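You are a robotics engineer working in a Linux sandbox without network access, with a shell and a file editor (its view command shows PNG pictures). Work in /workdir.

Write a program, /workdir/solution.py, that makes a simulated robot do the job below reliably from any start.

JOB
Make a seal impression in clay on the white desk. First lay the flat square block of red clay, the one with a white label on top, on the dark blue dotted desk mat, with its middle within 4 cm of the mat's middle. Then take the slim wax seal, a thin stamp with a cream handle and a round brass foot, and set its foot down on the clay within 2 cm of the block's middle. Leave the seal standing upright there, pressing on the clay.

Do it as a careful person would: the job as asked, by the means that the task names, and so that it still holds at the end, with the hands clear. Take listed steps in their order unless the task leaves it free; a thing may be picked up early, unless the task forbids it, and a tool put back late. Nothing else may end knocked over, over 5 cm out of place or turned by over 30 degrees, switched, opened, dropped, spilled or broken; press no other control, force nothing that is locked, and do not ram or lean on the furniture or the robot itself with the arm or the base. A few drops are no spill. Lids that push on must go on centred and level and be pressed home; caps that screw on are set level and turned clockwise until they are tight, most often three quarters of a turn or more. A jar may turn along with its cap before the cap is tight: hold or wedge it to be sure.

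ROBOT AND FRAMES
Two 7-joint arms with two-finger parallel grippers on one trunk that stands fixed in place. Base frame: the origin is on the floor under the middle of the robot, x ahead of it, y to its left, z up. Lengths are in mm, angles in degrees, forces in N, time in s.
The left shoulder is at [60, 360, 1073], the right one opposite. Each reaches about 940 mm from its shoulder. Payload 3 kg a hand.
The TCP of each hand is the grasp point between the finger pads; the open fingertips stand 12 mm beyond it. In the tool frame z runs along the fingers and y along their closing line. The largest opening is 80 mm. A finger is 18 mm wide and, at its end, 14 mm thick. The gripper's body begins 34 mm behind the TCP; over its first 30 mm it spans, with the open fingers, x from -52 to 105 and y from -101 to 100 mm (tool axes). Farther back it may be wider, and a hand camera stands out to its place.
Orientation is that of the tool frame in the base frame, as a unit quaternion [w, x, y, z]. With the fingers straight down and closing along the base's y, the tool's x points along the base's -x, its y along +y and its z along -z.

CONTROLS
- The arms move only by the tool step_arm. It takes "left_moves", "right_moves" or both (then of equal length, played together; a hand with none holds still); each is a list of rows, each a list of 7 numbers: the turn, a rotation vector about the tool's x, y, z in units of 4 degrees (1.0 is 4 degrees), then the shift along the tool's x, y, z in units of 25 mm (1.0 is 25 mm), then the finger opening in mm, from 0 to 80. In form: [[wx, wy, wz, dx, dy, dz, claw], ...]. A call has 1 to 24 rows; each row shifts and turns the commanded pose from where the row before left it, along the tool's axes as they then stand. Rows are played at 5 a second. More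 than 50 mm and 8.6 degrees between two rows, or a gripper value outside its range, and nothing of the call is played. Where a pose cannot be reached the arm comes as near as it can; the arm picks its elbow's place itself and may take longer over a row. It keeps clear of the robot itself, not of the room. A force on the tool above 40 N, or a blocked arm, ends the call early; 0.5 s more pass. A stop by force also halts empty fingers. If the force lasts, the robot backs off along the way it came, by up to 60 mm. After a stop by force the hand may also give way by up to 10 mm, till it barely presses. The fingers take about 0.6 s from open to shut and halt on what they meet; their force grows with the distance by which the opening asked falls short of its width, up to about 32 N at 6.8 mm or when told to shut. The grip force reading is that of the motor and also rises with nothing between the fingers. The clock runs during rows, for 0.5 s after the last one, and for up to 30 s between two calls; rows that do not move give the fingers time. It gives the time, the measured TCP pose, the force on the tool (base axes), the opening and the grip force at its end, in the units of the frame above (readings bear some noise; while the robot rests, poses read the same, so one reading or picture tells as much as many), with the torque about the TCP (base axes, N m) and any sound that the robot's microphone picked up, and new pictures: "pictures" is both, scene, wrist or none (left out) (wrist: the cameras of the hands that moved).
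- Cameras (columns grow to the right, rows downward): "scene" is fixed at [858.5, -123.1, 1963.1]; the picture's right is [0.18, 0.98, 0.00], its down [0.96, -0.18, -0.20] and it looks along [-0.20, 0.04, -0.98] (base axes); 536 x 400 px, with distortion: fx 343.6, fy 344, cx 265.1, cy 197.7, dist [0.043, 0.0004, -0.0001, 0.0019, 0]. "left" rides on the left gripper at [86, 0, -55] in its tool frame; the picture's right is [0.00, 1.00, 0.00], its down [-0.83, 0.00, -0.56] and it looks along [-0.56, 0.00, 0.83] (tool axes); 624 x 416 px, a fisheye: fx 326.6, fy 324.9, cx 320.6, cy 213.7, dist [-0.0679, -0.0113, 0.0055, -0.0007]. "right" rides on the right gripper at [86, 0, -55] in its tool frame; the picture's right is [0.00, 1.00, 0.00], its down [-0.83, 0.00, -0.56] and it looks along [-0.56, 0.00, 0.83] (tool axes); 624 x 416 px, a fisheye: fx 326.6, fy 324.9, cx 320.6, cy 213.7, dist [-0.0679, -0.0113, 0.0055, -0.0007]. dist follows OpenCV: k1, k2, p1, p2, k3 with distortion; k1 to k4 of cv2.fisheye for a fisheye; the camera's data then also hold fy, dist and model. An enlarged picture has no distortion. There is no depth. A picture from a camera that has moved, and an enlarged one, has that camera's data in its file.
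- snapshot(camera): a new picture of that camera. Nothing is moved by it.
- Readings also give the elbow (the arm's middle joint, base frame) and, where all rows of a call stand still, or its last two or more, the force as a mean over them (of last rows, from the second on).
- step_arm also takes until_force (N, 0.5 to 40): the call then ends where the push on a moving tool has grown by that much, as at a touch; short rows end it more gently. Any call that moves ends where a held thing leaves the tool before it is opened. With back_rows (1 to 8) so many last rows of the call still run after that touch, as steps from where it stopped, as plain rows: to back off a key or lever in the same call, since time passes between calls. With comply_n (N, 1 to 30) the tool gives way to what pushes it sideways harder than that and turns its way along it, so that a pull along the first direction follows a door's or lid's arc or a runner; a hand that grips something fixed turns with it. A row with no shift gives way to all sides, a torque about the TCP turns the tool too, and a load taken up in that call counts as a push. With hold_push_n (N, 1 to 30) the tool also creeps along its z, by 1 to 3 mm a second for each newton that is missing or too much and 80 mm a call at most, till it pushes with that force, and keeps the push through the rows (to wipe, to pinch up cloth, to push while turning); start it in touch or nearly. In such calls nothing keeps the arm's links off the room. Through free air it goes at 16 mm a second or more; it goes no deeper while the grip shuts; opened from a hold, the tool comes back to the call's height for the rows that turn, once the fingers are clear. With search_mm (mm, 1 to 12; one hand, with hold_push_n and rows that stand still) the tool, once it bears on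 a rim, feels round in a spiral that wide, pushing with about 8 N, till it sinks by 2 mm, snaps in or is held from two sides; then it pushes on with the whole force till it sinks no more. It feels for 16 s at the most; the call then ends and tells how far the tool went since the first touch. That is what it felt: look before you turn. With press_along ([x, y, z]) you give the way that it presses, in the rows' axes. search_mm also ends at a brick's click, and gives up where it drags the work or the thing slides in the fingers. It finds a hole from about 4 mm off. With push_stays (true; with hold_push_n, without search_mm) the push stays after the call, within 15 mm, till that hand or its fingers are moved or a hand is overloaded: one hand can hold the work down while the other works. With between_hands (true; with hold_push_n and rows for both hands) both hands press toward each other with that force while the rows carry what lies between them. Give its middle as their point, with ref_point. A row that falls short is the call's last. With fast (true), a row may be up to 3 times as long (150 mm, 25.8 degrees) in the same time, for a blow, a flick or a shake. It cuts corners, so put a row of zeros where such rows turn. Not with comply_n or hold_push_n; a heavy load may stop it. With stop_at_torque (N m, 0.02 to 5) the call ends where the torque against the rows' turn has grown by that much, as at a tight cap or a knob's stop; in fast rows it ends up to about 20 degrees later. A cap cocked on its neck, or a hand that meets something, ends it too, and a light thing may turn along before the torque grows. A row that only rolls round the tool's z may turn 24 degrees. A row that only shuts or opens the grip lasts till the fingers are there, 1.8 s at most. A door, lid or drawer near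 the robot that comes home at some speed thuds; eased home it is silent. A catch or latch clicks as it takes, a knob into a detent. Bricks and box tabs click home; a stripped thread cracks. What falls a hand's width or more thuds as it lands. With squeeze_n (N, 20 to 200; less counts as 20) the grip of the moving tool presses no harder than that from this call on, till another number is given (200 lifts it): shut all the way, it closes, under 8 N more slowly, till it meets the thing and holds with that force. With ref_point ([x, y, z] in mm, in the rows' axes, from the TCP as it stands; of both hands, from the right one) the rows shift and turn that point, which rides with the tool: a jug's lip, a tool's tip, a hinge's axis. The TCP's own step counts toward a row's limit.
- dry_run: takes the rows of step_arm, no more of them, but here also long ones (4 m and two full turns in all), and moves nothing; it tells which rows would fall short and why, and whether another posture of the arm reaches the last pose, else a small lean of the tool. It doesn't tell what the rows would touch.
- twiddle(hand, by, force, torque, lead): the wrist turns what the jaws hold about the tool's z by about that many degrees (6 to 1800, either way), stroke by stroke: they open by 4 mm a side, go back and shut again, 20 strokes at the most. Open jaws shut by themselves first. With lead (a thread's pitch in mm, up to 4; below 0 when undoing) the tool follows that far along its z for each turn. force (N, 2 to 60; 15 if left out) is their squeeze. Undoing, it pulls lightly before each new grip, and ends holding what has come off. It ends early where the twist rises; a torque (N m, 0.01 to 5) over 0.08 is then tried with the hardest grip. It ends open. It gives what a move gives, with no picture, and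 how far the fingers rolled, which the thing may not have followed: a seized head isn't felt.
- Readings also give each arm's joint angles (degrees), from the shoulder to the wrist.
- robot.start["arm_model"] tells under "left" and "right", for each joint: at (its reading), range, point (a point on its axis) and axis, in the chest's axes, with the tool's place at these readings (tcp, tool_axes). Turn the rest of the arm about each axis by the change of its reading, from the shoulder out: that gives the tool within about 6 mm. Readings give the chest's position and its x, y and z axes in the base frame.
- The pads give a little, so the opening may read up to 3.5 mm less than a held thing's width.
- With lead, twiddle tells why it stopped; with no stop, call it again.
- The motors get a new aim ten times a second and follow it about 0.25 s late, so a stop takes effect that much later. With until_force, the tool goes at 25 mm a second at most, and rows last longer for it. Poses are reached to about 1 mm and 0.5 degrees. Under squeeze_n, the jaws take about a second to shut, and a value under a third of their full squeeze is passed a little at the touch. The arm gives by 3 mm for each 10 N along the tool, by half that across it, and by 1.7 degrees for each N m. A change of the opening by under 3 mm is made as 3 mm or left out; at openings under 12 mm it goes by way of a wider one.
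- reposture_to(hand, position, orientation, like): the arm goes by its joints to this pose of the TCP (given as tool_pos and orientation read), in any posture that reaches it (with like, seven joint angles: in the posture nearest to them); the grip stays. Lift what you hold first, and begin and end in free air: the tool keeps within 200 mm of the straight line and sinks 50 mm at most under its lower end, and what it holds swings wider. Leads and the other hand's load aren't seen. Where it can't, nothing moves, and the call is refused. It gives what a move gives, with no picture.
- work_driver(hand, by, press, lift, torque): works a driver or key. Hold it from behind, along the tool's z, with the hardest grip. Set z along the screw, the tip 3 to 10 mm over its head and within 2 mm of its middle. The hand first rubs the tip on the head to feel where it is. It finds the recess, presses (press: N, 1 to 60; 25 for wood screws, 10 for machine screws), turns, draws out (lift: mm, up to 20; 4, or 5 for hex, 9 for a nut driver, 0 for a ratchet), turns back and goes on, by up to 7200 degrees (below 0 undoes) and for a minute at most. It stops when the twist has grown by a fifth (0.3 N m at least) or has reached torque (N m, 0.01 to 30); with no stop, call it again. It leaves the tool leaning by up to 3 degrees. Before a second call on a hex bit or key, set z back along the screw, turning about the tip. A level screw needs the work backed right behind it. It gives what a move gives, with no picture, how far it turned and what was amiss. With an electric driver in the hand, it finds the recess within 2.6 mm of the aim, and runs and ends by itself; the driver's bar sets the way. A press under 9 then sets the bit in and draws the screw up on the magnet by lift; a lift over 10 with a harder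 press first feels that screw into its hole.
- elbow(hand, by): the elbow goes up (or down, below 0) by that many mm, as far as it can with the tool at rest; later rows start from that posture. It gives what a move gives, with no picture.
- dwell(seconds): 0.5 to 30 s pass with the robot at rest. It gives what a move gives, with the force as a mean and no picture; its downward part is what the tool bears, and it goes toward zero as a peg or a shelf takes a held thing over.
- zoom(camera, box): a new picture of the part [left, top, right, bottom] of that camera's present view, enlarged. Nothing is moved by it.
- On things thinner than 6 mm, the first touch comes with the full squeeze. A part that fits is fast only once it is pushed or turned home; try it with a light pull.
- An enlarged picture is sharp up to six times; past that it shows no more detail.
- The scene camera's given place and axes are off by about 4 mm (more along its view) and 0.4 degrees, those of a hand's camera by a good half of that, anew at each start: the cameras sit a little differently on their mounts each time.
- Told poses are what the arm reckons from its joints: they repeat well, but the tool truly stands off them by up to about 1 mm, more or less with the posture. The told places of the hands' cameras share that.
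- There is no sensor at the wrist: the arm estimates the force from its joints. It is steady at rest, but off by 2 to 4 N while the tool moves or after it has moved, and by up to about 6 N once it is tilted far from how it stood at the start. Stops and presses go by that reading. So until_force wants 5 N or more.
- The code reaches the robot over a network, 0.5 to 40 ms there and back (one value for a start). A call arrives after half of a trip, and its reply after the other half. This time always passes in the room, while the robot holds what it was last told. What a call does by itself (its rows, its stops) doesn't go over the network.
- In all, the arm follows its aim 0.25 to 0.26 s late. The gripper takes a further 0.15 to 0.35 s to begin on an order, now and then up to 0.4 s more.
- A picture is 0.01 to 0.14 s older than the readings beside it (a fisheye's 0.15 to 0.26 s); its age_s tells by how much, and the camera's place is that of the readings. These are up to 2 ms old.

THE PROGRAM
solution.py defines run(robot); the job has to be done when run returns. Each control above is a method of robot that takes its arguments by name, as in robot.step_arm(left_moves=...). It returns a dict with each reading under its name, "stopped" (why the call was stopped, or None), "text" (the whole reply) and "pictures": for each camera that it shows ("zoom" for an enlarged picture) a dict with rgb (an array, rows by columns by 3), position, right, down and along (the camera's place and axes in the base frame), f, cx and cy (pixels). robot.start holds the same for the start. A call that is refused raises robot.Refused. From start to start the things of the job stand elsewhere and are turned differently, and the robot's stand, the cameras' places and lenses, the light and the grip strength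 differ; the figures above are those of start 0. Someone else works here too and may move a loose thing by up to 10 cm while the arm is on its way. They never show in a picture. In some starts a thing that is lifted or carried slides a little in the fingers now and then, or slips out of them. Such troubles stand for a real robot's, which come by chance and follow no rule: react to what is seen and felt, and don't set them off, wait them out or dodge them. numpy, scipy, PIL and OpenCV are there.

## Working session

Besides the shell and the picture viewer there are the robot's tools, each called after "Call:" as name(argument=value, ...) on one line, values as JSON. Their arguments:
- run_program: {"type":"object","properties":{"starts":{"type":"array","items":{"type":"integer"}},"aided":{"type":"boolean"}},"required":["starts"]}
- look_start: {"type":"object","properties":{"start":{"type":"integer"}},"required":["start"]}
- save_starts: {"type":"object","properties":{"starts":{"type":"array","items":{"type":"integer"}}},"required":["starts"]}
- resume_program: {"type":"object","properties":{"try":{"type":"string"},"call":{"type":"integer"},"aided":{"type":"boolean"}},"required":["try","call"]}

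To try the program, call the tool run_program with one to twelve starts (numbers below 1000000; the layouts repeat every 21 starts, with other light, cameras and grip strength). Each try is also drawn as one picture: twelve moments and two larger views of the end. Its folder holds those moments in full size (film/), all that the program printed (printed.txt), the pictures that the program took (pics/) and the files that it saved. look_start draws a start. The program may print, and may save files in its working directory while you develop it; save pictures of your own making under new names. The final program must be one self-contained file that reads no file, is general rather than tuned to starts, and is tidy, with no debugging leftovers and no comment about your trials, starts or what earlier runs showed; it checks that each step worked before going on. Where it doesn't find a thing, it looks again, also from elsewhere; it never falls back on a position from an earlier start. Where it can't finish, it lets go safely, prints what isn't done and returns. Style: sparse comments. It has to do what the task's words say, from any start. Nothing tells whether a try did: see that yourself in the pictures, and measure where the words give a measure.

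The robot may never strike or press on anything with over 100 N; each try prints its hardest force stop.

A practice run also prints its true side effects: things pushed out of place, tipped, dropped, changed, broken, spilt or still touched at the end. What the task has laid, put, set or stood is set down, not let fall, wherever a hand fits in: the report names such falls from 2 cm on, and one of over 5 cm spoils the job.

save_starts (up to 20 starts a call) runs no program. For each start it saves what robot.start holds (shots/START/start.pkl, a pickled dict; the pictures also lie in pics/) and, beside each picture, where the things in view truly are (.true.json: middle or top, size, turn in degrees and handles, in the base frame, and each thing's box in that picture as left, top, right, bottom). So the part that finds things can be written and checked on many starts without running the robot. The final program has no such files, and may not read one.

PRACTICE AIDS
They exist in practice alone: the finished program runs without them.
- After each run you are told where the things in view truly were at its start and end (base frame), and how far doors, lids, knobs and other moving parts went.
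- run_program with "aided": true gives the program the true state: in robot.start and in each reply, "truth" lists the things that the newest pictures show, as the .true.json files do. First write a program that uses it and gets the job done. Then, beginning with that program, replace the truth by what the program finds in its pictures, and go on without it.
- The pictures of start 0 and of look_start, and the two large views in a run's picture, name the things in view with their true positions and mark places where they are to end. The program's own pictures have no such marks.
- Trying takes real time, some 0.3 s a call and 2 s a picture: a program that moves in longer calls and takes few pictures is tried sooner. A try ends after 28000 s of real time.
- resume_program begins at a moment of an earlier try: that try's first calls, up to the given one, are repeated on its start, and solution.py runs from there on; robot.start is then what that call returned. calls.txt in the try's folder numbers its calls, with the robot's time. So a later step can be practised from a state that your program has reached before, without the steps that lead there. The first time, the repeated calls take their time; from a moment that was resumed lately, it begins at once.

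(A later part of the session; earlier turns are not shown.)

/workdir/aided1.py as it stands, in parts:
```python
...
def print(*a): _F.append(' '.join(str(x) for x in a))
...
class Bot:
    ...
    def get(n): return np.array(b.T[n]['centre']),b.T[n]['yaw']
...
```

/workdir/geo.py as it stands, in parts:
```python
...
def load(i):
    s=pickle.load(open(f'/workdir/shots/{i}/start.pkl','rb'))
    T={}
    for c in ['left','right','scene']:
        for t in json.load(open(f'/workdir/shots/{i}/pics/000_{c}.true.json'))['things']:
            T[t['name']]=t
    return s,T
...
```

View /workdir/view/a.png

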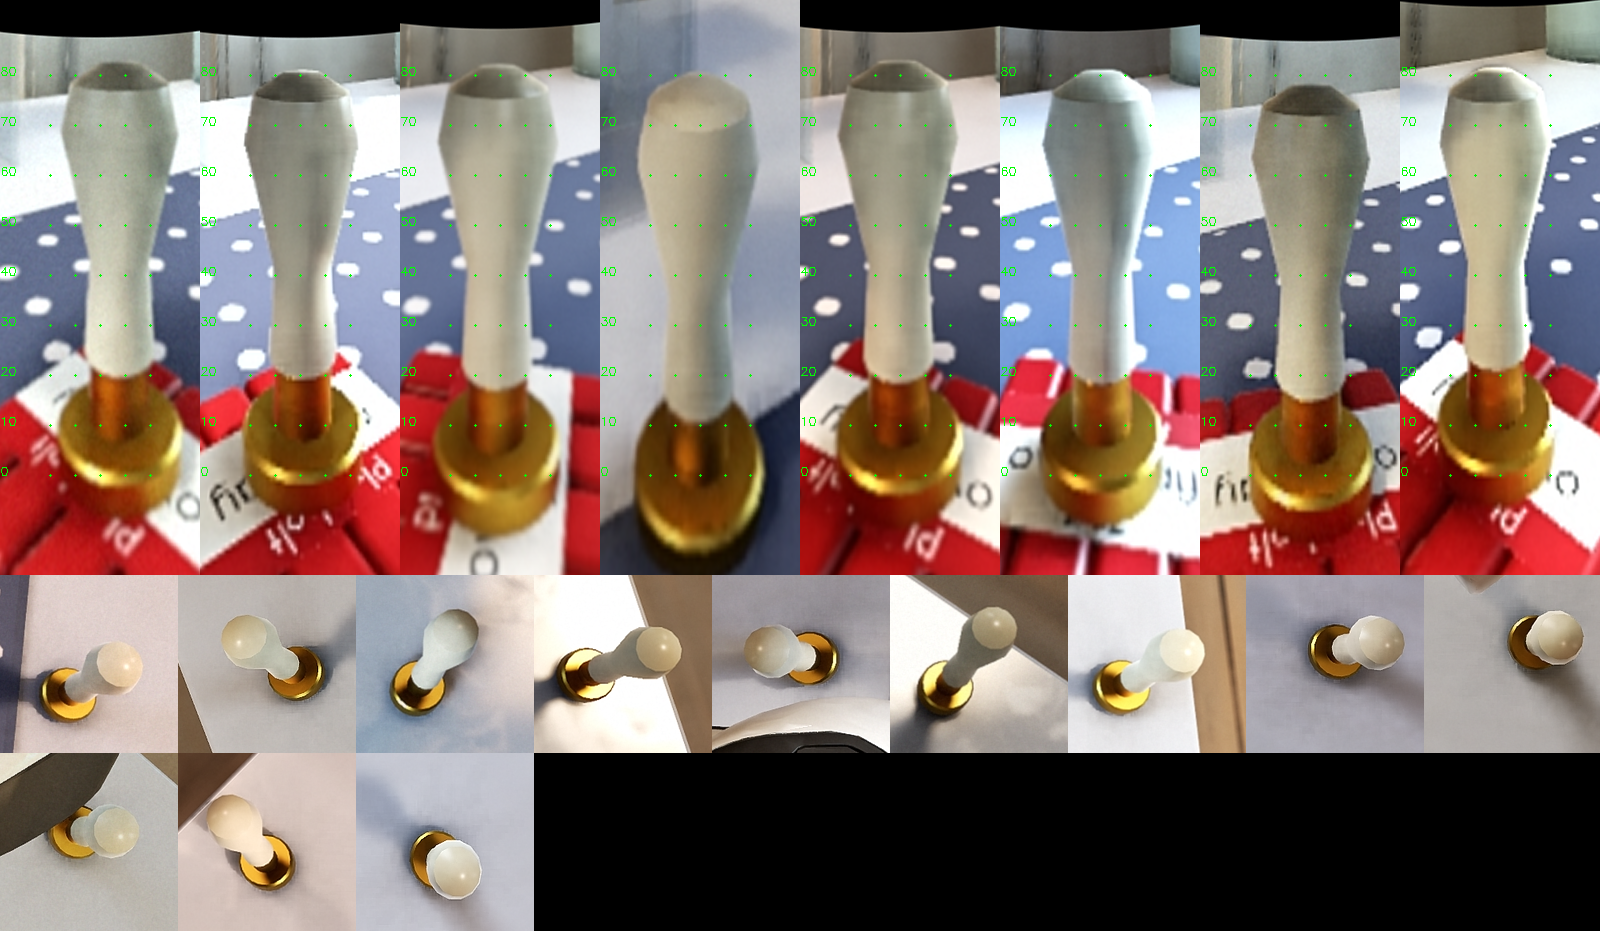

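```bash
mkdir -p /workdir/src; cd /workdir; cat > src/p1_head.py <<'E'
"""Lay the clay block on the middle of the desk mat, then stand the wax seal on the clay.

A hand pose is [x, y, z, yaw, lean, roll]: yaw is the bearing of the hand's camera side and
lean raises that side, so that the fingers point forward along the bearing.
"""
from collections import namedtuple
from itertools import product

import cv2
import numpy as np
from scipy import ndimage, optimize
from scipy.spatial.transform import Rotation

DESK = 750.0
MAT_SIZE, MAT_THICK = np.array([294.0, 584.0]), 3.0
CLAY_SIDE, CLAY_THICK = 56.0, 16.0
FOOT_RADIUS, FOOT_THICK = 12.0, 8.0
HANDLE = np.array([[23, 6.5], [40, 6.2], [66, 11.0], [76, 9.0]])  # height, radius
UP = np.array([0.0, 0.0, 1.0])

Slab = namedtuple("Slab", "middle yaw")  # middle of the underside
Seal = namedtuple("Seal", "foot axis")  # middle of the foot's face, way to the handle


class Unfinished(Exception):
    pass


def unit(v):
    return v / np.maximum(np.linalg.norm(v, axis=-1, keepdims=True), 1e-9)


def heading(degrees):
    a = np.radians(degrees)
    return np.stack([np.cos(a), np.sin(a), np.zeros_like(a)], -1)


def bearing(v):
    return np.degrees(np.arctan2(v[..., 1], v[..., 0]))


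def wrap(angle, period=360):
    return (angle + period / 2) % period - period / 2


def apart(a, b):
    return np.linalg.norm((np.asarray(a) - b)[..., :2], axis=-1)


def ramp(x, low, high):
    return np.clip((x - low) / (high - low), 0, 1)


def grid(*axes):
    return np.array(list(product(*axes)), float)


def over_mat(mat, points, margin=0.0):
    d = points - mat.middle
    return ((np.abs(d @ heading(mat.yaw)) < MAT_SIZE[0] / 2 + margin)
            & (np.abs(d @ heading(mat.yaw + 90)) < MAT_SIZE[1] / 2 + margin))


E
cat > src/p2_vision.py <<'E'
# ---------------------------------------------------------------- pictures

class View:
    """A white-balanced picture and its camera."""

    def __init__(self, rgb, position, axes, focal, centre, dist=None, fisheye=False):
        self.rgb, self.position, self.axes = rgb, position, axes
        self.focal, self.centre, self.dist, self.fisheye = focal, centre, dist, fisheye

    @classmethod
    def of(cls, picture):
        rgb = picture["rgb"].astype(np.float32)
        pixels = rgb[::3, ::3].reshape(-1, 3)
        pale = pixels[pixels.min(1) >= 0.68 * pixels.max(1)]
        if len(pale) > 100:
            white = np.median(pale[pale.sum(1) >= np.percentile(pale.sum(1), 60)], 0)
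            rgb *= 200 / np.maximum(white, 40)
        axes = np.array([picture[k] for k in ("right", "down", "along")], float)
        focal = np.array([picture["f"], picture.get("fy", picture["f"])])
        return cls(rgb, np.array(picture["position"], float), axes, focal,
                   np.array([picture["cx"], picture["cy"]]), picture.get("dist"),
                   picture.get("model") == "fisheye")

    def project(self, points):
        x, y, z = np.moveaxis((points - self.position) @ self.axes.T, -1, 0)
        k = self.dist
        if self.fisheye:
            r = np.maximum(np.hypot(x, y), 1e-9)
            t = np.minimum(np.arctan2(r, z), 1.4)
            scale = t * np.polyval([k[3], k[2], k[1], k[0], 1], t * t) / r
            a, b = x * scale, y * scale
        else:
            a, b = x / np.maximum(z, 1e-6), y / np.maximum(z, 1e-6)
            if k is not None:
                r2 = a * a + b * b
                g = np.polyval([k[4], k[1], k[0], 1], r2)
                a, b = (a * g + 2 * k[2] * a * b + k[3] * (r2 + 2 * a * a),
                        b * g + 2 * k[3] * a * b + k[2] * (r2 + 2 * b * b))
        return np.stack([a, b], -1) * self.focal + self.centre

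    def rays(self, pixels):
        flat = (np.asarray(pixels, float) - self.centre) / self.focal
        if self.dist is not None:
            undistort = cv2.fisheye.undistortPoints if self.fisheye else cv2.undistortPoints
            flat = undistort(flat.reshape(-1, 1, 2), np.eye(3), np.array(self.dist, float)).reshape(flat.shape)
        return flat @ self.axes[:2] + self.axes[2]

    def on_level(self, pixels, z):
        rays = self.rays(pixels)
        return self.position + rays * ((z - self.position[2]) / np.minimum(rays[..., 2], -1e-6))[..., None]

    def sample(self, points, image=None):
        """The image at a 2-D array of points in space; zero outside the picture."""
        at = self.project(points).astype(np.float32)
        return cv2.remap(self.rgb if image is None else image, at, None, cv2.INTER_LINEAR)

    def mm_per_pixel(self, point):
        return np.linalg.norm(point - self.position) / self.focal[0]

    def facing(self, point, focal, size):
        """The same picture as a plain pinhole camera turned toward the point would take it."""
        along = unit(point - self.position)
        down = unit(np.cross(along, self.axes[0]))
        out = View(None, self.position, np.array([np.cross(down, along), down, along]),
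                   np.array([focal, focal]), (np.array(size) - 1) / 2)
        out.rgb = self.sample(self.position + 100 * out.rays(pixel_grid(size)))
        return out


def pixel_grid(size):
    return np.stack(np.meshgrid(np.arange(size[0]), np.arange(size[1])), -1)


def disc(diameter):
    n = int(diameter) // 2 * 2 + 1
    return cv2.getStructuringElement(cv2.MORPH_ELLIPSE, (n, n))


def is_red(rgb):
    r, g, b = np.moveaxis(rgb, -1, 0)
    return (r - np.maximum(g, b) > 0.45 * r + 5) & (g - b < 0.13 * r)


def brassiness(rgb):
    r, g, b = np.moveaxis(rgb, -1, 0)
    return (ramp((g - b) / (r + 15), 0.2, 0.36) * (r > 0.97 * g)).astype(np.float32)


def blobs(view, mask, z):
    """Place on the level z and visible area (mm2) of each patch of the mask."""
    _, _, stats, middles = cv2.connectedComponentsWithStats(mask.astype(np.uint8))
    for area, middle in zip(stats[1:, cv2.CC_STAT_AREA], middles[1:]):
        if area >= 4:
            place = view.on_level(middle, z)
            yield place, area * view.mm_per_pixel(place) ** 2


def on_desk(place):
    return 350 < place[0] < 1150 and abs(place[1]) < 900


def find_mat(view):
    """The mat, or None if too little of its outline shows."""
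    step, corner = 3.0, np.array([300.0, -900.0, DESK + MAT_THICK])
    cells = pixel_grid((300, 600)) * step
    plan = view.sample(corner + np.pad(cells, ((0, 0), (0, 0), (0, 1))))
    ground = cv2.morphologyEx(cv2.GaussianBlur(plan, (0, 0), 0.8), cv2.MORPH_OPEN, disc(7))
    r, g, b = np.moveaxis(ground, -1, 0)
    dots = (plan - ground).min(-1) > 0.45 * g + 12
    dotted = cv2.blur(dots.astype(np.float32), (23, 23)) > 0.012
    blue = (b > 1.08 * r) & (b > 1.06 * g) & (g > 0.85 * r) & (g < 125) & dotted
    blue = cv2.morphologyEx(blue.astype(np.uint8), cv2.MORPH_OPEN, disc(11))
    count, labels, stats, _ = cv2.connectedComponentsWithStats(blue)
    if count < 2:
        return None
    piece = labels == 1 + np.argmax(stats[1:, cv2.CC_STAT_AREA])
    middle, size, yaw = cv2.minAreaRect(cells[piece].astype(np.float32))
    if size[0] > size[1]:
        size, yaw = size[::-1], yaw + 90
    if np.abs(size - MAT_SIZE).max() > 24 or piece.sum() * step ** 2 < 0.55 * MAT_SIZE.prod():
        return None
    return Slab(np.array([*(corner[:2] + middle), DESK]), wrap(yaw, 180))


def clay_corners(middle, yaw):
    half, bevel = CLAY_SIDE / 2, 2.0
    local = np.concatenate([grid((-a, a), (-b, b), (1.0, CLAY_THICK - 1.0))
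                            for a, b in ((half, half - bevel), (half - bevel, half))])
    return middle + local @ np.array([heading(yaw), heading(yaw + 90), UP])


def fit_clay(view, seed, level, held):
    """Match the block's outline to the red patch at the seed; returns (misfit in mm, block)."""
    step = 0.6
    local = view.facing(seed, np.linalg.norm(seed - view.position) / step, (260, 260))
    red = cv2.morphologyEx(is_red(local.rgb).astype(np.uint8), cv2.MORPH_OPEN, disc(3))
    _, labels = cv2.connectedComponents(cv2.dilate(red, disc(30 / step)))
    rows, columns = np.nonzero(red)
    if len(rows) < 600:
        return np.inf, None
    nearest = np.argmin(np.hypot(rows - 130, columns - 130))
    mine = labels[rows, columns] == labels[rows[nearest], columns[nearest]]
    hull = cv2.convexHull(np.stack([columns[mine], rows[mine]], -1).astype(np.int32))[:, 0]
    inside = cv2.fillConvexPoly(np.zeros_like(red), hull, 1) > 0
    label = (local.rgb.min(-1) > 0.6 * local.rgb.max(-1)) & (local.rgb.max(-1) > 70)
    if not (0.35 < red[inside].mean() < 0.93 and label[inside].mean() > 0.08):
        return np.inf, None
    ways = heading(np.arange(0, 360, 10.0))[:, :2].T
    seen = (hull @ ways).max(0)

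    def block(p):
        return Slab(np.array([p[0], p[1], level + held * p[4]]), wrap(p[2], 90))

    def misfit(p):
        outline = (local.project(clay_corners(*block(p))) @ ways).max(0)
        return np.r_[(outline - seen) * step + p[3], p[3] * (1 + 3 * held), p[4] * 0.1]

    start = local.on_level((hull.min(0) + hull.max(0)) / 2, level + CLAY_THICK / 2)
    fit = min((optimize.least_squares(misfit, [*start[:2], yaw, 0, 0], loss="soft_l1")
               for yaw in (0, 30, 60)), key=lambda f: f.cost)
    return np.abs(fit.fun).mean(), block(fit.x)


def find_clay(view, mat=None, near=None, held=False):
    """The clay block lying on the desk or the mat, or hanging in the hand close to near."""
    level = near[2] if held else DESK
    patches = [p for p, area in blobs(view, is_red(view.rgb), level + CLAY_THICK)
               if 120 < area < 6000 and on_desk(p) and (near is None or apart(p, near) < 170)]
    fits = [fit_clay(view, p, level, held) for p in patches]
    misfit, clay = min(fits, key=lambda f: f[0], default=(np.inf, None))
    if clay is not None and not held and mat is not None and over_mat(mat, clay.middle):
        misfit, clay = fit_clay(view, clay.middle + CLAY_THICK * UP, DESK + MAT_THICK, False)
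    if clay is None or misfit > 1.2 + 0.35 * view.mm_per_pixel(clay.middle):
        return None
    return clay


def seal_scores(view, feet, axes):
    """How well the brass foot and the handle's outline of each supposed seal show in the view."""
    feet, axes = feet[:, None], axes[:, None]
    sight = unit(feet + 35 * axes - view.position)
    side = unit(np.cross(axes, sight))
    front = np.cross(axes, side)
    front *= -np.sign((front * sight).sum(-1, keepdims=True))
    onward = unit(axes - sight * (axes * sight).sum(-1, keepdims=True))
    gap = max(1.2, 1.5 * view.mm_per_pixel(feet[0, 0]))

    turn = np.radians(np.arange(-90, 91, 30))[None, :, None]
    heights = np.arange(26.0, 75.0, 4.0)
    stations = feet + heights[:, None] * axes
    radii = np.interp(heights, *HANDLE.T)[:, None]
    dome = np.sin(turn[:, 1:-1]) * side + np.cos(turn[:, 1:-1]) * onward
    outline = np.concatenate([stations + radii * side, stations - radii * side, feet + 69 * axes + 11 * dome], 1)
    outward = np.concatenate([side + 0 * stations, -side + 0 * stations, dome], 1)
    inner, outer = (view.sample(outline + s * gap * outward) for s in (-1, 1))
    step = (inner - outer) / (inner + outer + 30).mean(-1, keepdims=True)
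    contrast = np.abs(step.mean(-1)) + 2 * np.abs(step[..., 0] - step[..., 2])
    pale = ramp(inner.min(-1) / (inner.max(-1) + 1), 0.45, 0.65) * (inner[..., 2] < 1.15 * inner[..., 0])
    edges = (pale * contrast / (contrast + 0.06)).mean(1)

    brass = brassiness(view.rgb)
    near_half = np.sin(turn) * side + np.cos(turn) * front
    far_half = (np.sin(turn) * side - np.cos(turn) * front)[:, [0, 1, 5, 6]]
    from_above = (axes * sight).sum(-1, keepdims=True) < 0
    rim = np.concatenate([np.where(from_above, 0, FOOT_THICK) * axes + FOOT_RADIUS * near_half,
                          np.where(from_above, FOOT_THICK, 0) * axes + FOOT_RADIUS * far_half], 1)
    middle = FOOT_THICK / 2 * axes
    within = np.concatenate([middle + (rim - middle) * k for k in (1 - gap / FOOT_RADIUS, 0.6, 0.3)]
                            + [axes * np.array([[12.0], [16.0]])], 1)
    beyond = np.concatenate([middle + (rim - middle) * k for k in (1 + gap / FOOT_RADIUS, 1.35)], 1)
    return edges + view.sample(feet + within, brass).mean(1) - view.sample(feet + beyond, brass).mean(1)


def fit_seal(view, build, tries, steps):
    """Search the parameters that build() turns into feet and axes, coarse to fine."""
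    for scale in (1, 0.5, 0.25, 0.125, 0):
        feet, axes = build(tries)
        scores = seal_scores(view, feet, axes)
        best = np.argsort(-scores)[:6]
        nudges = grid(*[(-s, 0, s) for s in steps]) * scale
        tries = (tries[best, None] + nudges).reshape(-1, len(steps))
    return scores[best[0]], Seal(feet[best[0]], axes[best[0]])


def find_seal(view, mat, clay=None, near=None):
    """The seal, standing or lying, on the desk, the mat or the clay."""
    fits = []
    for spot, area in blobs(view, brassiness(view.rgb) > 0.6, DESK + FOOT_THICK):
        if not (60 < area < 1300 and on_desk(spot)) or (near is not None and apart(spot, near) > 170):
            continue
        pixel = view.project(spot)
        level = DESK + MAT_THICK * over_mat(mat, spot)
        levels = [level]
        if clay is not None:
            top = clay.middle[2] + CLAY_THICK
            offset = apart(view.on_level(pixel, top + FOOT_THICK), clay.middle)
            levels = [top] * int(offset < 42) + [level] * int(offset > 20)
        for z in levels:
            base = view.on_level(pixel, z + FOOT_THICK) - FOOT_THICK * UP
            shifts = np.arange(-10, 11, 2.0)
            fits.append(fit_seal(view, lambda p: (base + np.pad(p, ((0, 0), (0, 1))), UP + 0 * p[:, :1]),
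                                 grid(shifts, shifts), (1, 1)))
        base = view.on_level(pixel, level + FOOT_RADIUS)
        shifts = np.arange(-7.5, 8, 2.5)
        fits.append(fit_seal(view, lambda p: (base + p * [1, 1, 0] - 6 * heading(p[:, 2]), heading(p[:, 2])),
                             grid(shifts, shifts, np.arange(0, 360, 4.0)), (1.2, 1.2, 2)))
    score, seal = max(fits, key=lambda f: f[0], default=(0, None))
    return seal if score > 0.95 else None


E
cat > build.sh <<'E'
cd /workdir; cat src/p*.py > prog.py
E
sh build.sh
cat > t_scene.py <<'E'
from geo import load,glob,np
import prog as P, time, os
em=[];ec=[];t=time.time()
for i in sorted(int(os.path.basename(d)) for d in glob.glob('shots/*')):
    s,T=load(i); v=P.View.of(s['pictures']['scene'])
    m=P.find_mat(v); c=P.find_clay(v)
    e=m and P.apart(m.middle,T['dotted desk mat']['centre']); f=c and P.apart(c.middle,T['clay block']['centre']); y=c and P.wrap(c.yaw-T['clay block']['yaw'],90)
    if m is None or c is None or e>15 or f>18 or abs(y)>6: print(i,e,f,y)
    if m: em.append(e)
    if c: ec.append(f)
print(len(em),np.mean(em),np.max(em),len(ec),np.mean(ec),np.max(ec),time.time()-t)
E
python3 t_scene.py
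```

```text
3 18.9736756119306 7.915751519216816 0.4354756260184871
4 15.000122070436674 5.820851506852966 1.03486940752029
5 18.110733205235483 17.349866125235042 -1.8913052027769766
6 25.02944873677419 20.454731076536444 0.006167833911433718
7 None 6.845865608135952 0.6165498832685898
9 None 6.813708857210068 0.5530354086564842
10 None 5.152423328063951 -1.0041626670534072
12 None 5.048556758841125 1.6410390975716211
13 None 3.1912108477659262 0.35511019003830313
14 None 11.893486939558377 0.05269643508162147
16 None 5.650323925535239 -0.1216245731544916
19 None 6.15509993615564 -1.1486018684178703
20 None 3.9647298729337983 -0.9939927391662309
21 22.3479678976249 5.369999581920061 0.33179904998047505
22 None 3.6857780306365253 -1.0793334493071143
23 None 0.7310176099423332 -0.10197696239089282
24 None 5.863689571897151 -0.1665619096337423
25 None 7.6531305956125175 1.9120143904025895
26 17.755299811441354 16.45476199530473 -0.9680684103325348
28 None 11.579039387041314 1.6389719651441226
31 None 7.448638035601592 -0.03236883547094749
34 21.684485507108644 6.885745962249162 -0.41318483791116023
36 None 9.648567074788273 0.41112581821784033
38 None 0.6041569303819576 0.24071629820628004
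23 10.83171719051077 25.02944873677419 40 7.259782209152439 20.454731076536444 6.024137020111084
```

```bash
cd /workdir && ls && cat build.sh && cat src/p1_head.py && cat src/p2_vision.py
```

```text
aided1.py
build.sh
geo.py
handview.py
mont.py
moves.py
pics
prog.py
reach.py
runs
shots
solution.py
src
start0
summ.py
sweep.py
t_scene.py
tile.py
view
cd /workdir; cat src/p*.py > prog.py
"""Lay the clay block on the middle of the desk mat, then stand the wax seal on the clay.

A hand pose is [x, y, z, yaw, lean, roll]: yaw is the bearing of the hand's camera side and
lean raises that side, so that the fingers point forward along the bearing.
"""
from collections import namedtuple
from itertools import product

import cv2
import numpy as np
from scipy import ndimage, optimize
from scipy.spatial.transform import Rotation

DESK = 750.0
MAT_SIZE, MAT_THICK = np.array([294.0, 584.0]), 3.0
CLAY_SIDE, CLAY_THICK = 56.0, 16.0
FOOT_RADIUS, FOOT_THICK = 12.0, 8.0
HANDLE = np.array([[23, 6.5], [40, 6.2], [66, 11.0], [76, 9.0]])  # height, radius
UP = np.array([0.0, 0.0, 1.0])

Slab = namedtuple("Slab", "middle yaw")  # middle of the underside
Seal = namedtuple("Seal", "foot axis")  # middle of the foot's face, way to the handle


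class Unfinished(Exception):
    pass


def unit(v):
    return v / np.maximum(np.linalg.norm(v, axis=-1, keepdims=True), 1e-9)


def heading(degrees):
    a = np.radians(degrees)
    return np.stack([np.cos(a), np.sin(a), np.zeros_like(a)], -1)


def bearing(v):
    return np.degrees(np.arctan2(v[..., 1], v[..., 0]))


def wrap(angle, period=360):
    return (angle + period / 2) % period - period / 2


def apart(a, b):
    return np.linalg.norm((np.asarray(a) - b)[..., :2], axis=-1)


def ramp(x, low, high):
    return np.clip((x - low) / (high - low), 0, 1)


def grid(*axes):
    return np.array(list(product(*axes)), float)


def over_mat(mat, points, margin=0.0):
    d = points - mat.middle
    return ((np.abs(d @ heading(mat.yaw)) < MAT_SIZE[0] / 2 + margin)
            & (np.abs(d @ heading(mat.yaw + 90)) < MAT_SIZE[1] / 2 + margin))


# ---------------------------------------------------------------- pictures

class View:
    """A white-balanced picture and its camera."""

    def __init__(self, rgb, position, axes, focal, centre, dist=None, fisheye=False):
        self.rgb, self.position, self.axes = rgb, position, axes
        self.focal, self.centre, self.dist, self.fisheye = focal, centre, dist, fisheye

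    @classmethod
    def of(cls, picture):
        rgb = picture["rgb"].astype(np.float32)
        pixels = rgb[::3, ::3].reshape(-1, 3)
        pale = pixels[pixels.min(1) >= 0.68 * pixels.max(1)]
        if len(pale) > 100:
            white = np.median(pale[pale.sum(1) >= np.percentile(pale.sum(1), 60)], 0)
            rgb *= 200 / np.maximum(white, 40)
        axes = np.array([picture[k] for k in ("right", "down", "along")], float)
        focal = np.array([picture["f"], picture.get("fy", picture["f"])])
        return cls(rgb, np.array(picture["position"], float), axes, focal,
                   np.array([picture["cx"], picture["cy"]]), picture.get("dist"),
                   picture.get("model") == "fisheye")

    def project(self, points):
        x, y, z = np.moveaxis((points - self.position) @ self.axes.T, -1, 0)
        k = self.dist
        if self.fisheye:
            r = np.maximum(np.hypot(x, y), 1e-9)
            t = np.minimum(np.arctan2(r, z), 1.4)
            scale = t * np.polyval([k[3], k[2], k[1], k[0], 1], t * t) / r
            a, b = x * scale, y * scale
        else:
            a, b = x / np.maximum(z, 1e-6), y / np.maximum(z, 1e-6)
            if k is not None:
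                r2 = a * a + b * b
                g = np.polyval([k[4], k[1], k[0], 1], r2)
                a, b = (a * g + 2 * k[2] * a * b + k[3] * (r2 + 2 * a * a),
                        b * g + 2 * k[3] * a * b + k[2] * (r2 + 2 * b * b))
        return np.stack([a, b], -1) * self.focal + self.centre

    def rays(self, pixels):
        flat = (np.asarray(pixels, float) - self.centre) / self.focal
        if self.dist is not None:
            undistort = cv2.fisheye.undistortPoints if self.fisheye else cv2.undistortPoints
            flat = undistort(flat.reshape(-1, 1, 2), np.eye(3), np.array(self.dist, float)).reshape(flat.shape)
        return flat @ self.axes[:2] + self.axes[2]

    def on_level(self, pixels, z):
        rays = self.rays(pixels)
        return self.position + rays * ((z - self.position[2]) / np.minimum(rays[..., 2], -1e-6))[..., None]

    def sample(self, points, image=None):
        """The image at a 2-D array of points in space; zero outside the picture."""
        at = self.project(points).astype(np.float32)
        return cv2.remap(self.rgb if image is None else image, at, None, cv2.INTER_LINEAR)

    def mm_per_pixel(self, point):
        return np.linalg.norm(point - self.position) / self.focal[0]

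    def facing(self, point, focal, size):
        """The same picture as a plain pinhole camera turned toward the point would take it."""
        along = unit(point - self.position)
        down = unit(np.cross(along, self.axes[0]))
        out = View(None, self.position, np.array([np.cross(down, along), down, along]),
                   np.array([focal, focal]), (np.array(size) - 1) / 2)
        out.rgb = self.sample(self.position + 100 * out.rays(pixel_grid(size)))
        return out


def pixel_grid(size):
    return np.stack(np.meshgrid(np.arange(size[0]), np.arange(size[1])), -1)


def disc(diameter):
    n = int(diameter) // 2 * 2 + 1
    return cv2.getStructuringElement(cv2.MORPH_ELLIPSE, (n, n))


def is_red(rgb):
    r, g, b = np.moveaxis(rgb, -1, 0)
    return (r - np.maximum(g, b) > 0.45 * r + 5) & (g - b < 0.13 * r)


def brassiness(rgb):
    r, g, b = np.moveaxis(rgb, -1, 0)
    return (ramp((g - b) / (r + 15), 0.2, 0.36) * (r > 0.97 * g)).astype(np.float32)


def blobs(view, mask, z):
    """Place on the level z and visible area (mm2) of each patch of the mask."""
    _, _, stats, middles = cv2.connectedComponentsWithStats(mask.astype(np.uint8))
    for area, middle in zip(stats[1:, cv2.CC_STAT_AREA], middles[1:]):
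        if area >= 4:
            place = view.on_level(middle, z)
            yield place, area * view.mm_per_pixel(place) ** 2


def on_desk(place):
    return 350 < place[0] < 1150 and abs(place[1]) < 900


def find_mat(view):
    """The mat, or None if too little of its outline shows."""
    step, corner = 3.0, np.array([300.0, -900.0, DESK + MAT_THICK])
    cells = pixel_grid((300, 600)) * step
    plan = view.sample(corner + np.pad(cells, ((0, 0), (0, 0), (0, 1))))
    ground = cv2.morphologyEx(cv2.GaussianBlur(plan, (0, 0), 0.8), cv2.MORPH_OPEN, disc(7))
    r, g, b = np.moveaxis(ground, -1, 0)
    dots = (plan - ground).min(-1) > 0.45 * g + 12
    dotted = cv2.blur(dots.astype(np.float32), (23, 23)) > 0.012
    blue = (b > 1.08 * r) & (b > 1.06 * g) & (g > 0.85 * r) & (g < 125) & dotted
    blue = cv2.morphologyEx(blue.astype(np.uint8), cv2.MORPH_OPEN, disc(11))
    count, labels, stats, _ = cv2.connectedComponentsWithStats(blue)
    if count < 2:
        return None
    piece = labels == 1 + np.argmax(stats[1:, cv2.CC_STAT_AREA])
    middle, size, yaw = cv2.minAreaRect(cells[piece].astype(np.float32))
    if size[0] > size[1]:
        size, yaw = size[::-1], yaw + 90
    if np.abs(size - MAT_SIZE).max() > 24 or piece.sum() * step ** 2 < 0.55 * MAT_SIZE.prod():
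        return None
    return Slab(np.array([*(corner[:2] + middle), DESK]), wrap(yaw, 180))


def clay_corners(middle, yaw):
    half, bevel = CLAY_SIDE / 2, 2.0
    local = np.concatenate([grid((-a, a), (-b, b), (1.0, CLAY_THICK - 1.0))
                            for a, b in ((half, half - bevel), (half - bevel, half))])
    return middle + local @ np.array([heading(yaw), heading(yaw + 90), UP])


def fit_clay(view, seed, level, held):
    """Match the block's outline to the red patch at the seed; returns (misfit in mm, block)."""
    step = 0.6
    local = view.facing(seed, np.linalg.norm(seed - view.position) / step, (260, 260))
    red = cv2.morphologyEx(is_red(local.rgb).astype(np.uint8), cv2.MORPH_OPEN, disc(3))
    _, labels = cv2.connectedComponents(cv2.dilate(red, disc(30 / step)))
    rows, columns = np.nonzero(red)
    if len(rows) < 600:
        return np.inf, None
    nearest = np.argmin(np.hypot(rows - 130, columns - 130))
    mine = labels[rows, columns] == labels[rows[nearest], columns[nearest]]
    hull = cv2.convexHull(np.stack([columns[mine], rows[mine]], -1).astype(np.int32))[:, 0]
    inside = cv2.fillConvexPoly(np.zeros_like(red), hull, 1) > 0
    label = (local.rgb.min(-1) > 0.6 * local.rgb.max(-1)) & (local.rgb.max(-1) > 70)
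    if not (0.35 < red[inside].mean() < 0.93 and label[inside].mean() > 0.08):
        return np.inf, None
    ways = heading(np.arange(0, 360, 10.0))[:, :2].T
    seen = (hull @ ways).max(0)

    def block(p):
        return Slab(np.array([p[0], p[1], level + held * p[4]]), wrap(p[2], 90))

    def misfit(p):
        outline = (local.project(clay_corners(*block(p))) @ ways).max(0)
        return np.r_[(outline - seen) * step + p[3], p[3] * (1 + 3 * held), p[4] * 0.1]

    start = local.on_level((hull.min(0) + hull.max(0)) / 2, level + CLAY_THICK / 2)
    fit = min((optimize.least_squares(misfit, [*start[:2], yaw, 0, 0], loss="soft_l1")
               for yaw in (0, 30, 60)), key=lambda f: f.cost)
    return np.abs(fit.fun).mean(), block(fit.x)


def find_clay(view, mat=None, near=None, held=False):
    """The clay block lying on the desk or the mat, or hanging in the hand close to near."""
    level = near[2] if held else DESK
    patches = [p for p, area in blobs(view, is_red(view.rgb), level + CLAY_THICK)
               if 120 < area < 6000 and on_desk(p) and (near is None or apart(p, near) < 170)]
    fits = [fit_clay(view, p, level, held) for p in patches]
    misfit, clay = min(fits, key=lambda f: f[0], default=(np.inf, None))
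    if clay is not None and not held and mat is not None and over_mat(mat, clay.middle):
        misfit, clay = fit_clay(view, clay.middle + CLAY_THICK * UP, DESK + MAT_THICK, False)
    if clay is None or misfit > 1.2 + 0.35 * view.mm_per_pixel(clay.middle):
        return None
    return clay


def seal_scores(view, feet, axes):
    """How well the brass foot and the handle's outline of each supposed seal show in the view."""
    feet, axes = feet[:, None], axes[:, None]
    sight = unit(feet + 35 * axes - view.position)
    side = unit(np.cross(axes, sight))
    front = np.cross(axes, side)
    front *= -np.sign((front * sight).sum(-1, keepdims=True))
    onward = unit(axes - sight * (axes * sight).sum(-1, keepdims=True))
    gap = max(1.2, 1.5 * view.mm_per_pixel(feet[0, 0]))

    turn = np.radians(np.arange(-90, 91, 30))[None, :, None]
    heights = np.arange(26.0, 75.0, 4.0)
    stations = feet + heights[:, None] * axes
    radii = np.interp(heights, *HANDLE.T)[:, None]
    dome = np.sin(turn[:, 1:-1]) * side + np.cos(turn[:, 1:-1]) * onward
    outline = np.concatenate([stations + radii * side, stations - radii * side, feet + 69 * axes + 11 * dome], 1)
    outward = np.concatenate([side + 0 * stations, -side + 0 * stations, dome], 1)
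    inner, outer = (view.sample(outline + s * gap * outward) for s in (-1, 1))
    step = (inner - outer) / (inner + outer + 30).mean(-1, keepdims=True)
    contrast = np.abs(step.mean(-1)) + 2 * np.abs(step[..., 0] - step[..., 2])
    pale = ramp(inner.min(-1) / (inner.max(-1) + 1), 0.45, 0.65) * (inner[..., 2] < 1.15 * inner[..., 0])
    edges = (pale * contrast / (contrast + 0.06)).mean(1)

    brass = brassiness(view.rgb)
    near_half = np.sin(turn) * side + np.cos(turn) * front
    far_half = (np.sin(turn) * side - np.cos(turn) * front)[:, [0, 1, 5, 6]]
    from_above = (axes * sight).sum(-1, keepdims=True) < 0
    rim = np.concatenate([np.where(from_above, 0, FOOT_THICK) * axes + FOOT_RADIUS * near_half,
                          np.where(from_above, FOOT_THICK, 0) * axes + FOOT_RADIUS * far_half], 1)
    middle = FOOT_THICK / 2 * axes
    within = np.concatenate([middle + (rim - middle) * k for k in (1 - gap / FOOT_RADIUS, 0.6, 0.3)]
                            + [axes * np.array([[12.0], [16.0]])], 1)
    beyond = np.concatenate([middle + (rim - middle) * k for k in (1 + gap / FOOT_RADIUS, 1.35)], 1)
    return edges + view.sample(feet + within, brass).mean(1) - view.sample(feet + beyond, brass).mean(1)


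def fit_seal(view, build, tries, steps):
    """Search the parameters that build() turns into feet and axes, coarse to fine."""
    for scale in (1, 0.5, 0.25, 0.125, 0):
        feet, axes = build(tries)
        scores = seal_scores(view, feet, axes)
        best = np.argsort(-scores)[:6]
        nudges = grid(*[(-s, 0, s) for s in steps]) * scale
        tries = (tries[best, None] + nudges).reshape(-1, len(steps))
    return scores[best[0]], Seal(feet[best[0]], axes[best[0]])


def find_seal(view, mat, clay=None, near=None):
    """The seal, standing or lying, on the desk, the mat or the clay."""
    fits = []
    for spot, area in blobs(view, brassiness(view.rgb) > 0.6, DESK + FOOT_THICK):
        if not (60 < area < 1300 and on_desk(spot)) or (near is not None and apart(spot, near) > 170):
            continue
        pixel = view.project(spot)
        level = DESK + MAT_THICK * over_mat(mat, spot)
        levels = [level]
        if clay is not None:
            top = clay.middle[2] + CLAY_THICK
            offset = apart(view.on_level(pixel, top + FOOT_THICK), clay.middle)
            levels = [top] * int(offset < 42) + [level] * int(offset > 20)
        for z in levels:
            base = view.on_level(pixel, z + FOOT_THICK) - FOOT_THICK * UP
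            shifts = np.arange(-10, 11, 2.0)
            fits.append(fit_seal(view, lambda p: (base + np.pad(p, ((0, 0), (0, 1))), UP + 0 * p[:, :1]),
                                 grid(shifts, shifts), (1, 1)))
        base = view.on_level(pixel, level + FOOT_RADIUS)
        shifts = np.arange(-7.5, 8, 2.5)
        fits.append(fit_seal(view, lambda p: (base + p * [1, 1, 0] - 6 * heading(p[:, 2]), heading(p[:, 2])),
                             grid(shifts, shifts, np.arange(0, 360, 4.0)), (1.2, 1.2, 2)))
    score, seal = max(fits, key=lambda f: f[0], default=(0, None))
    return seal if score > 0.95 else None
```

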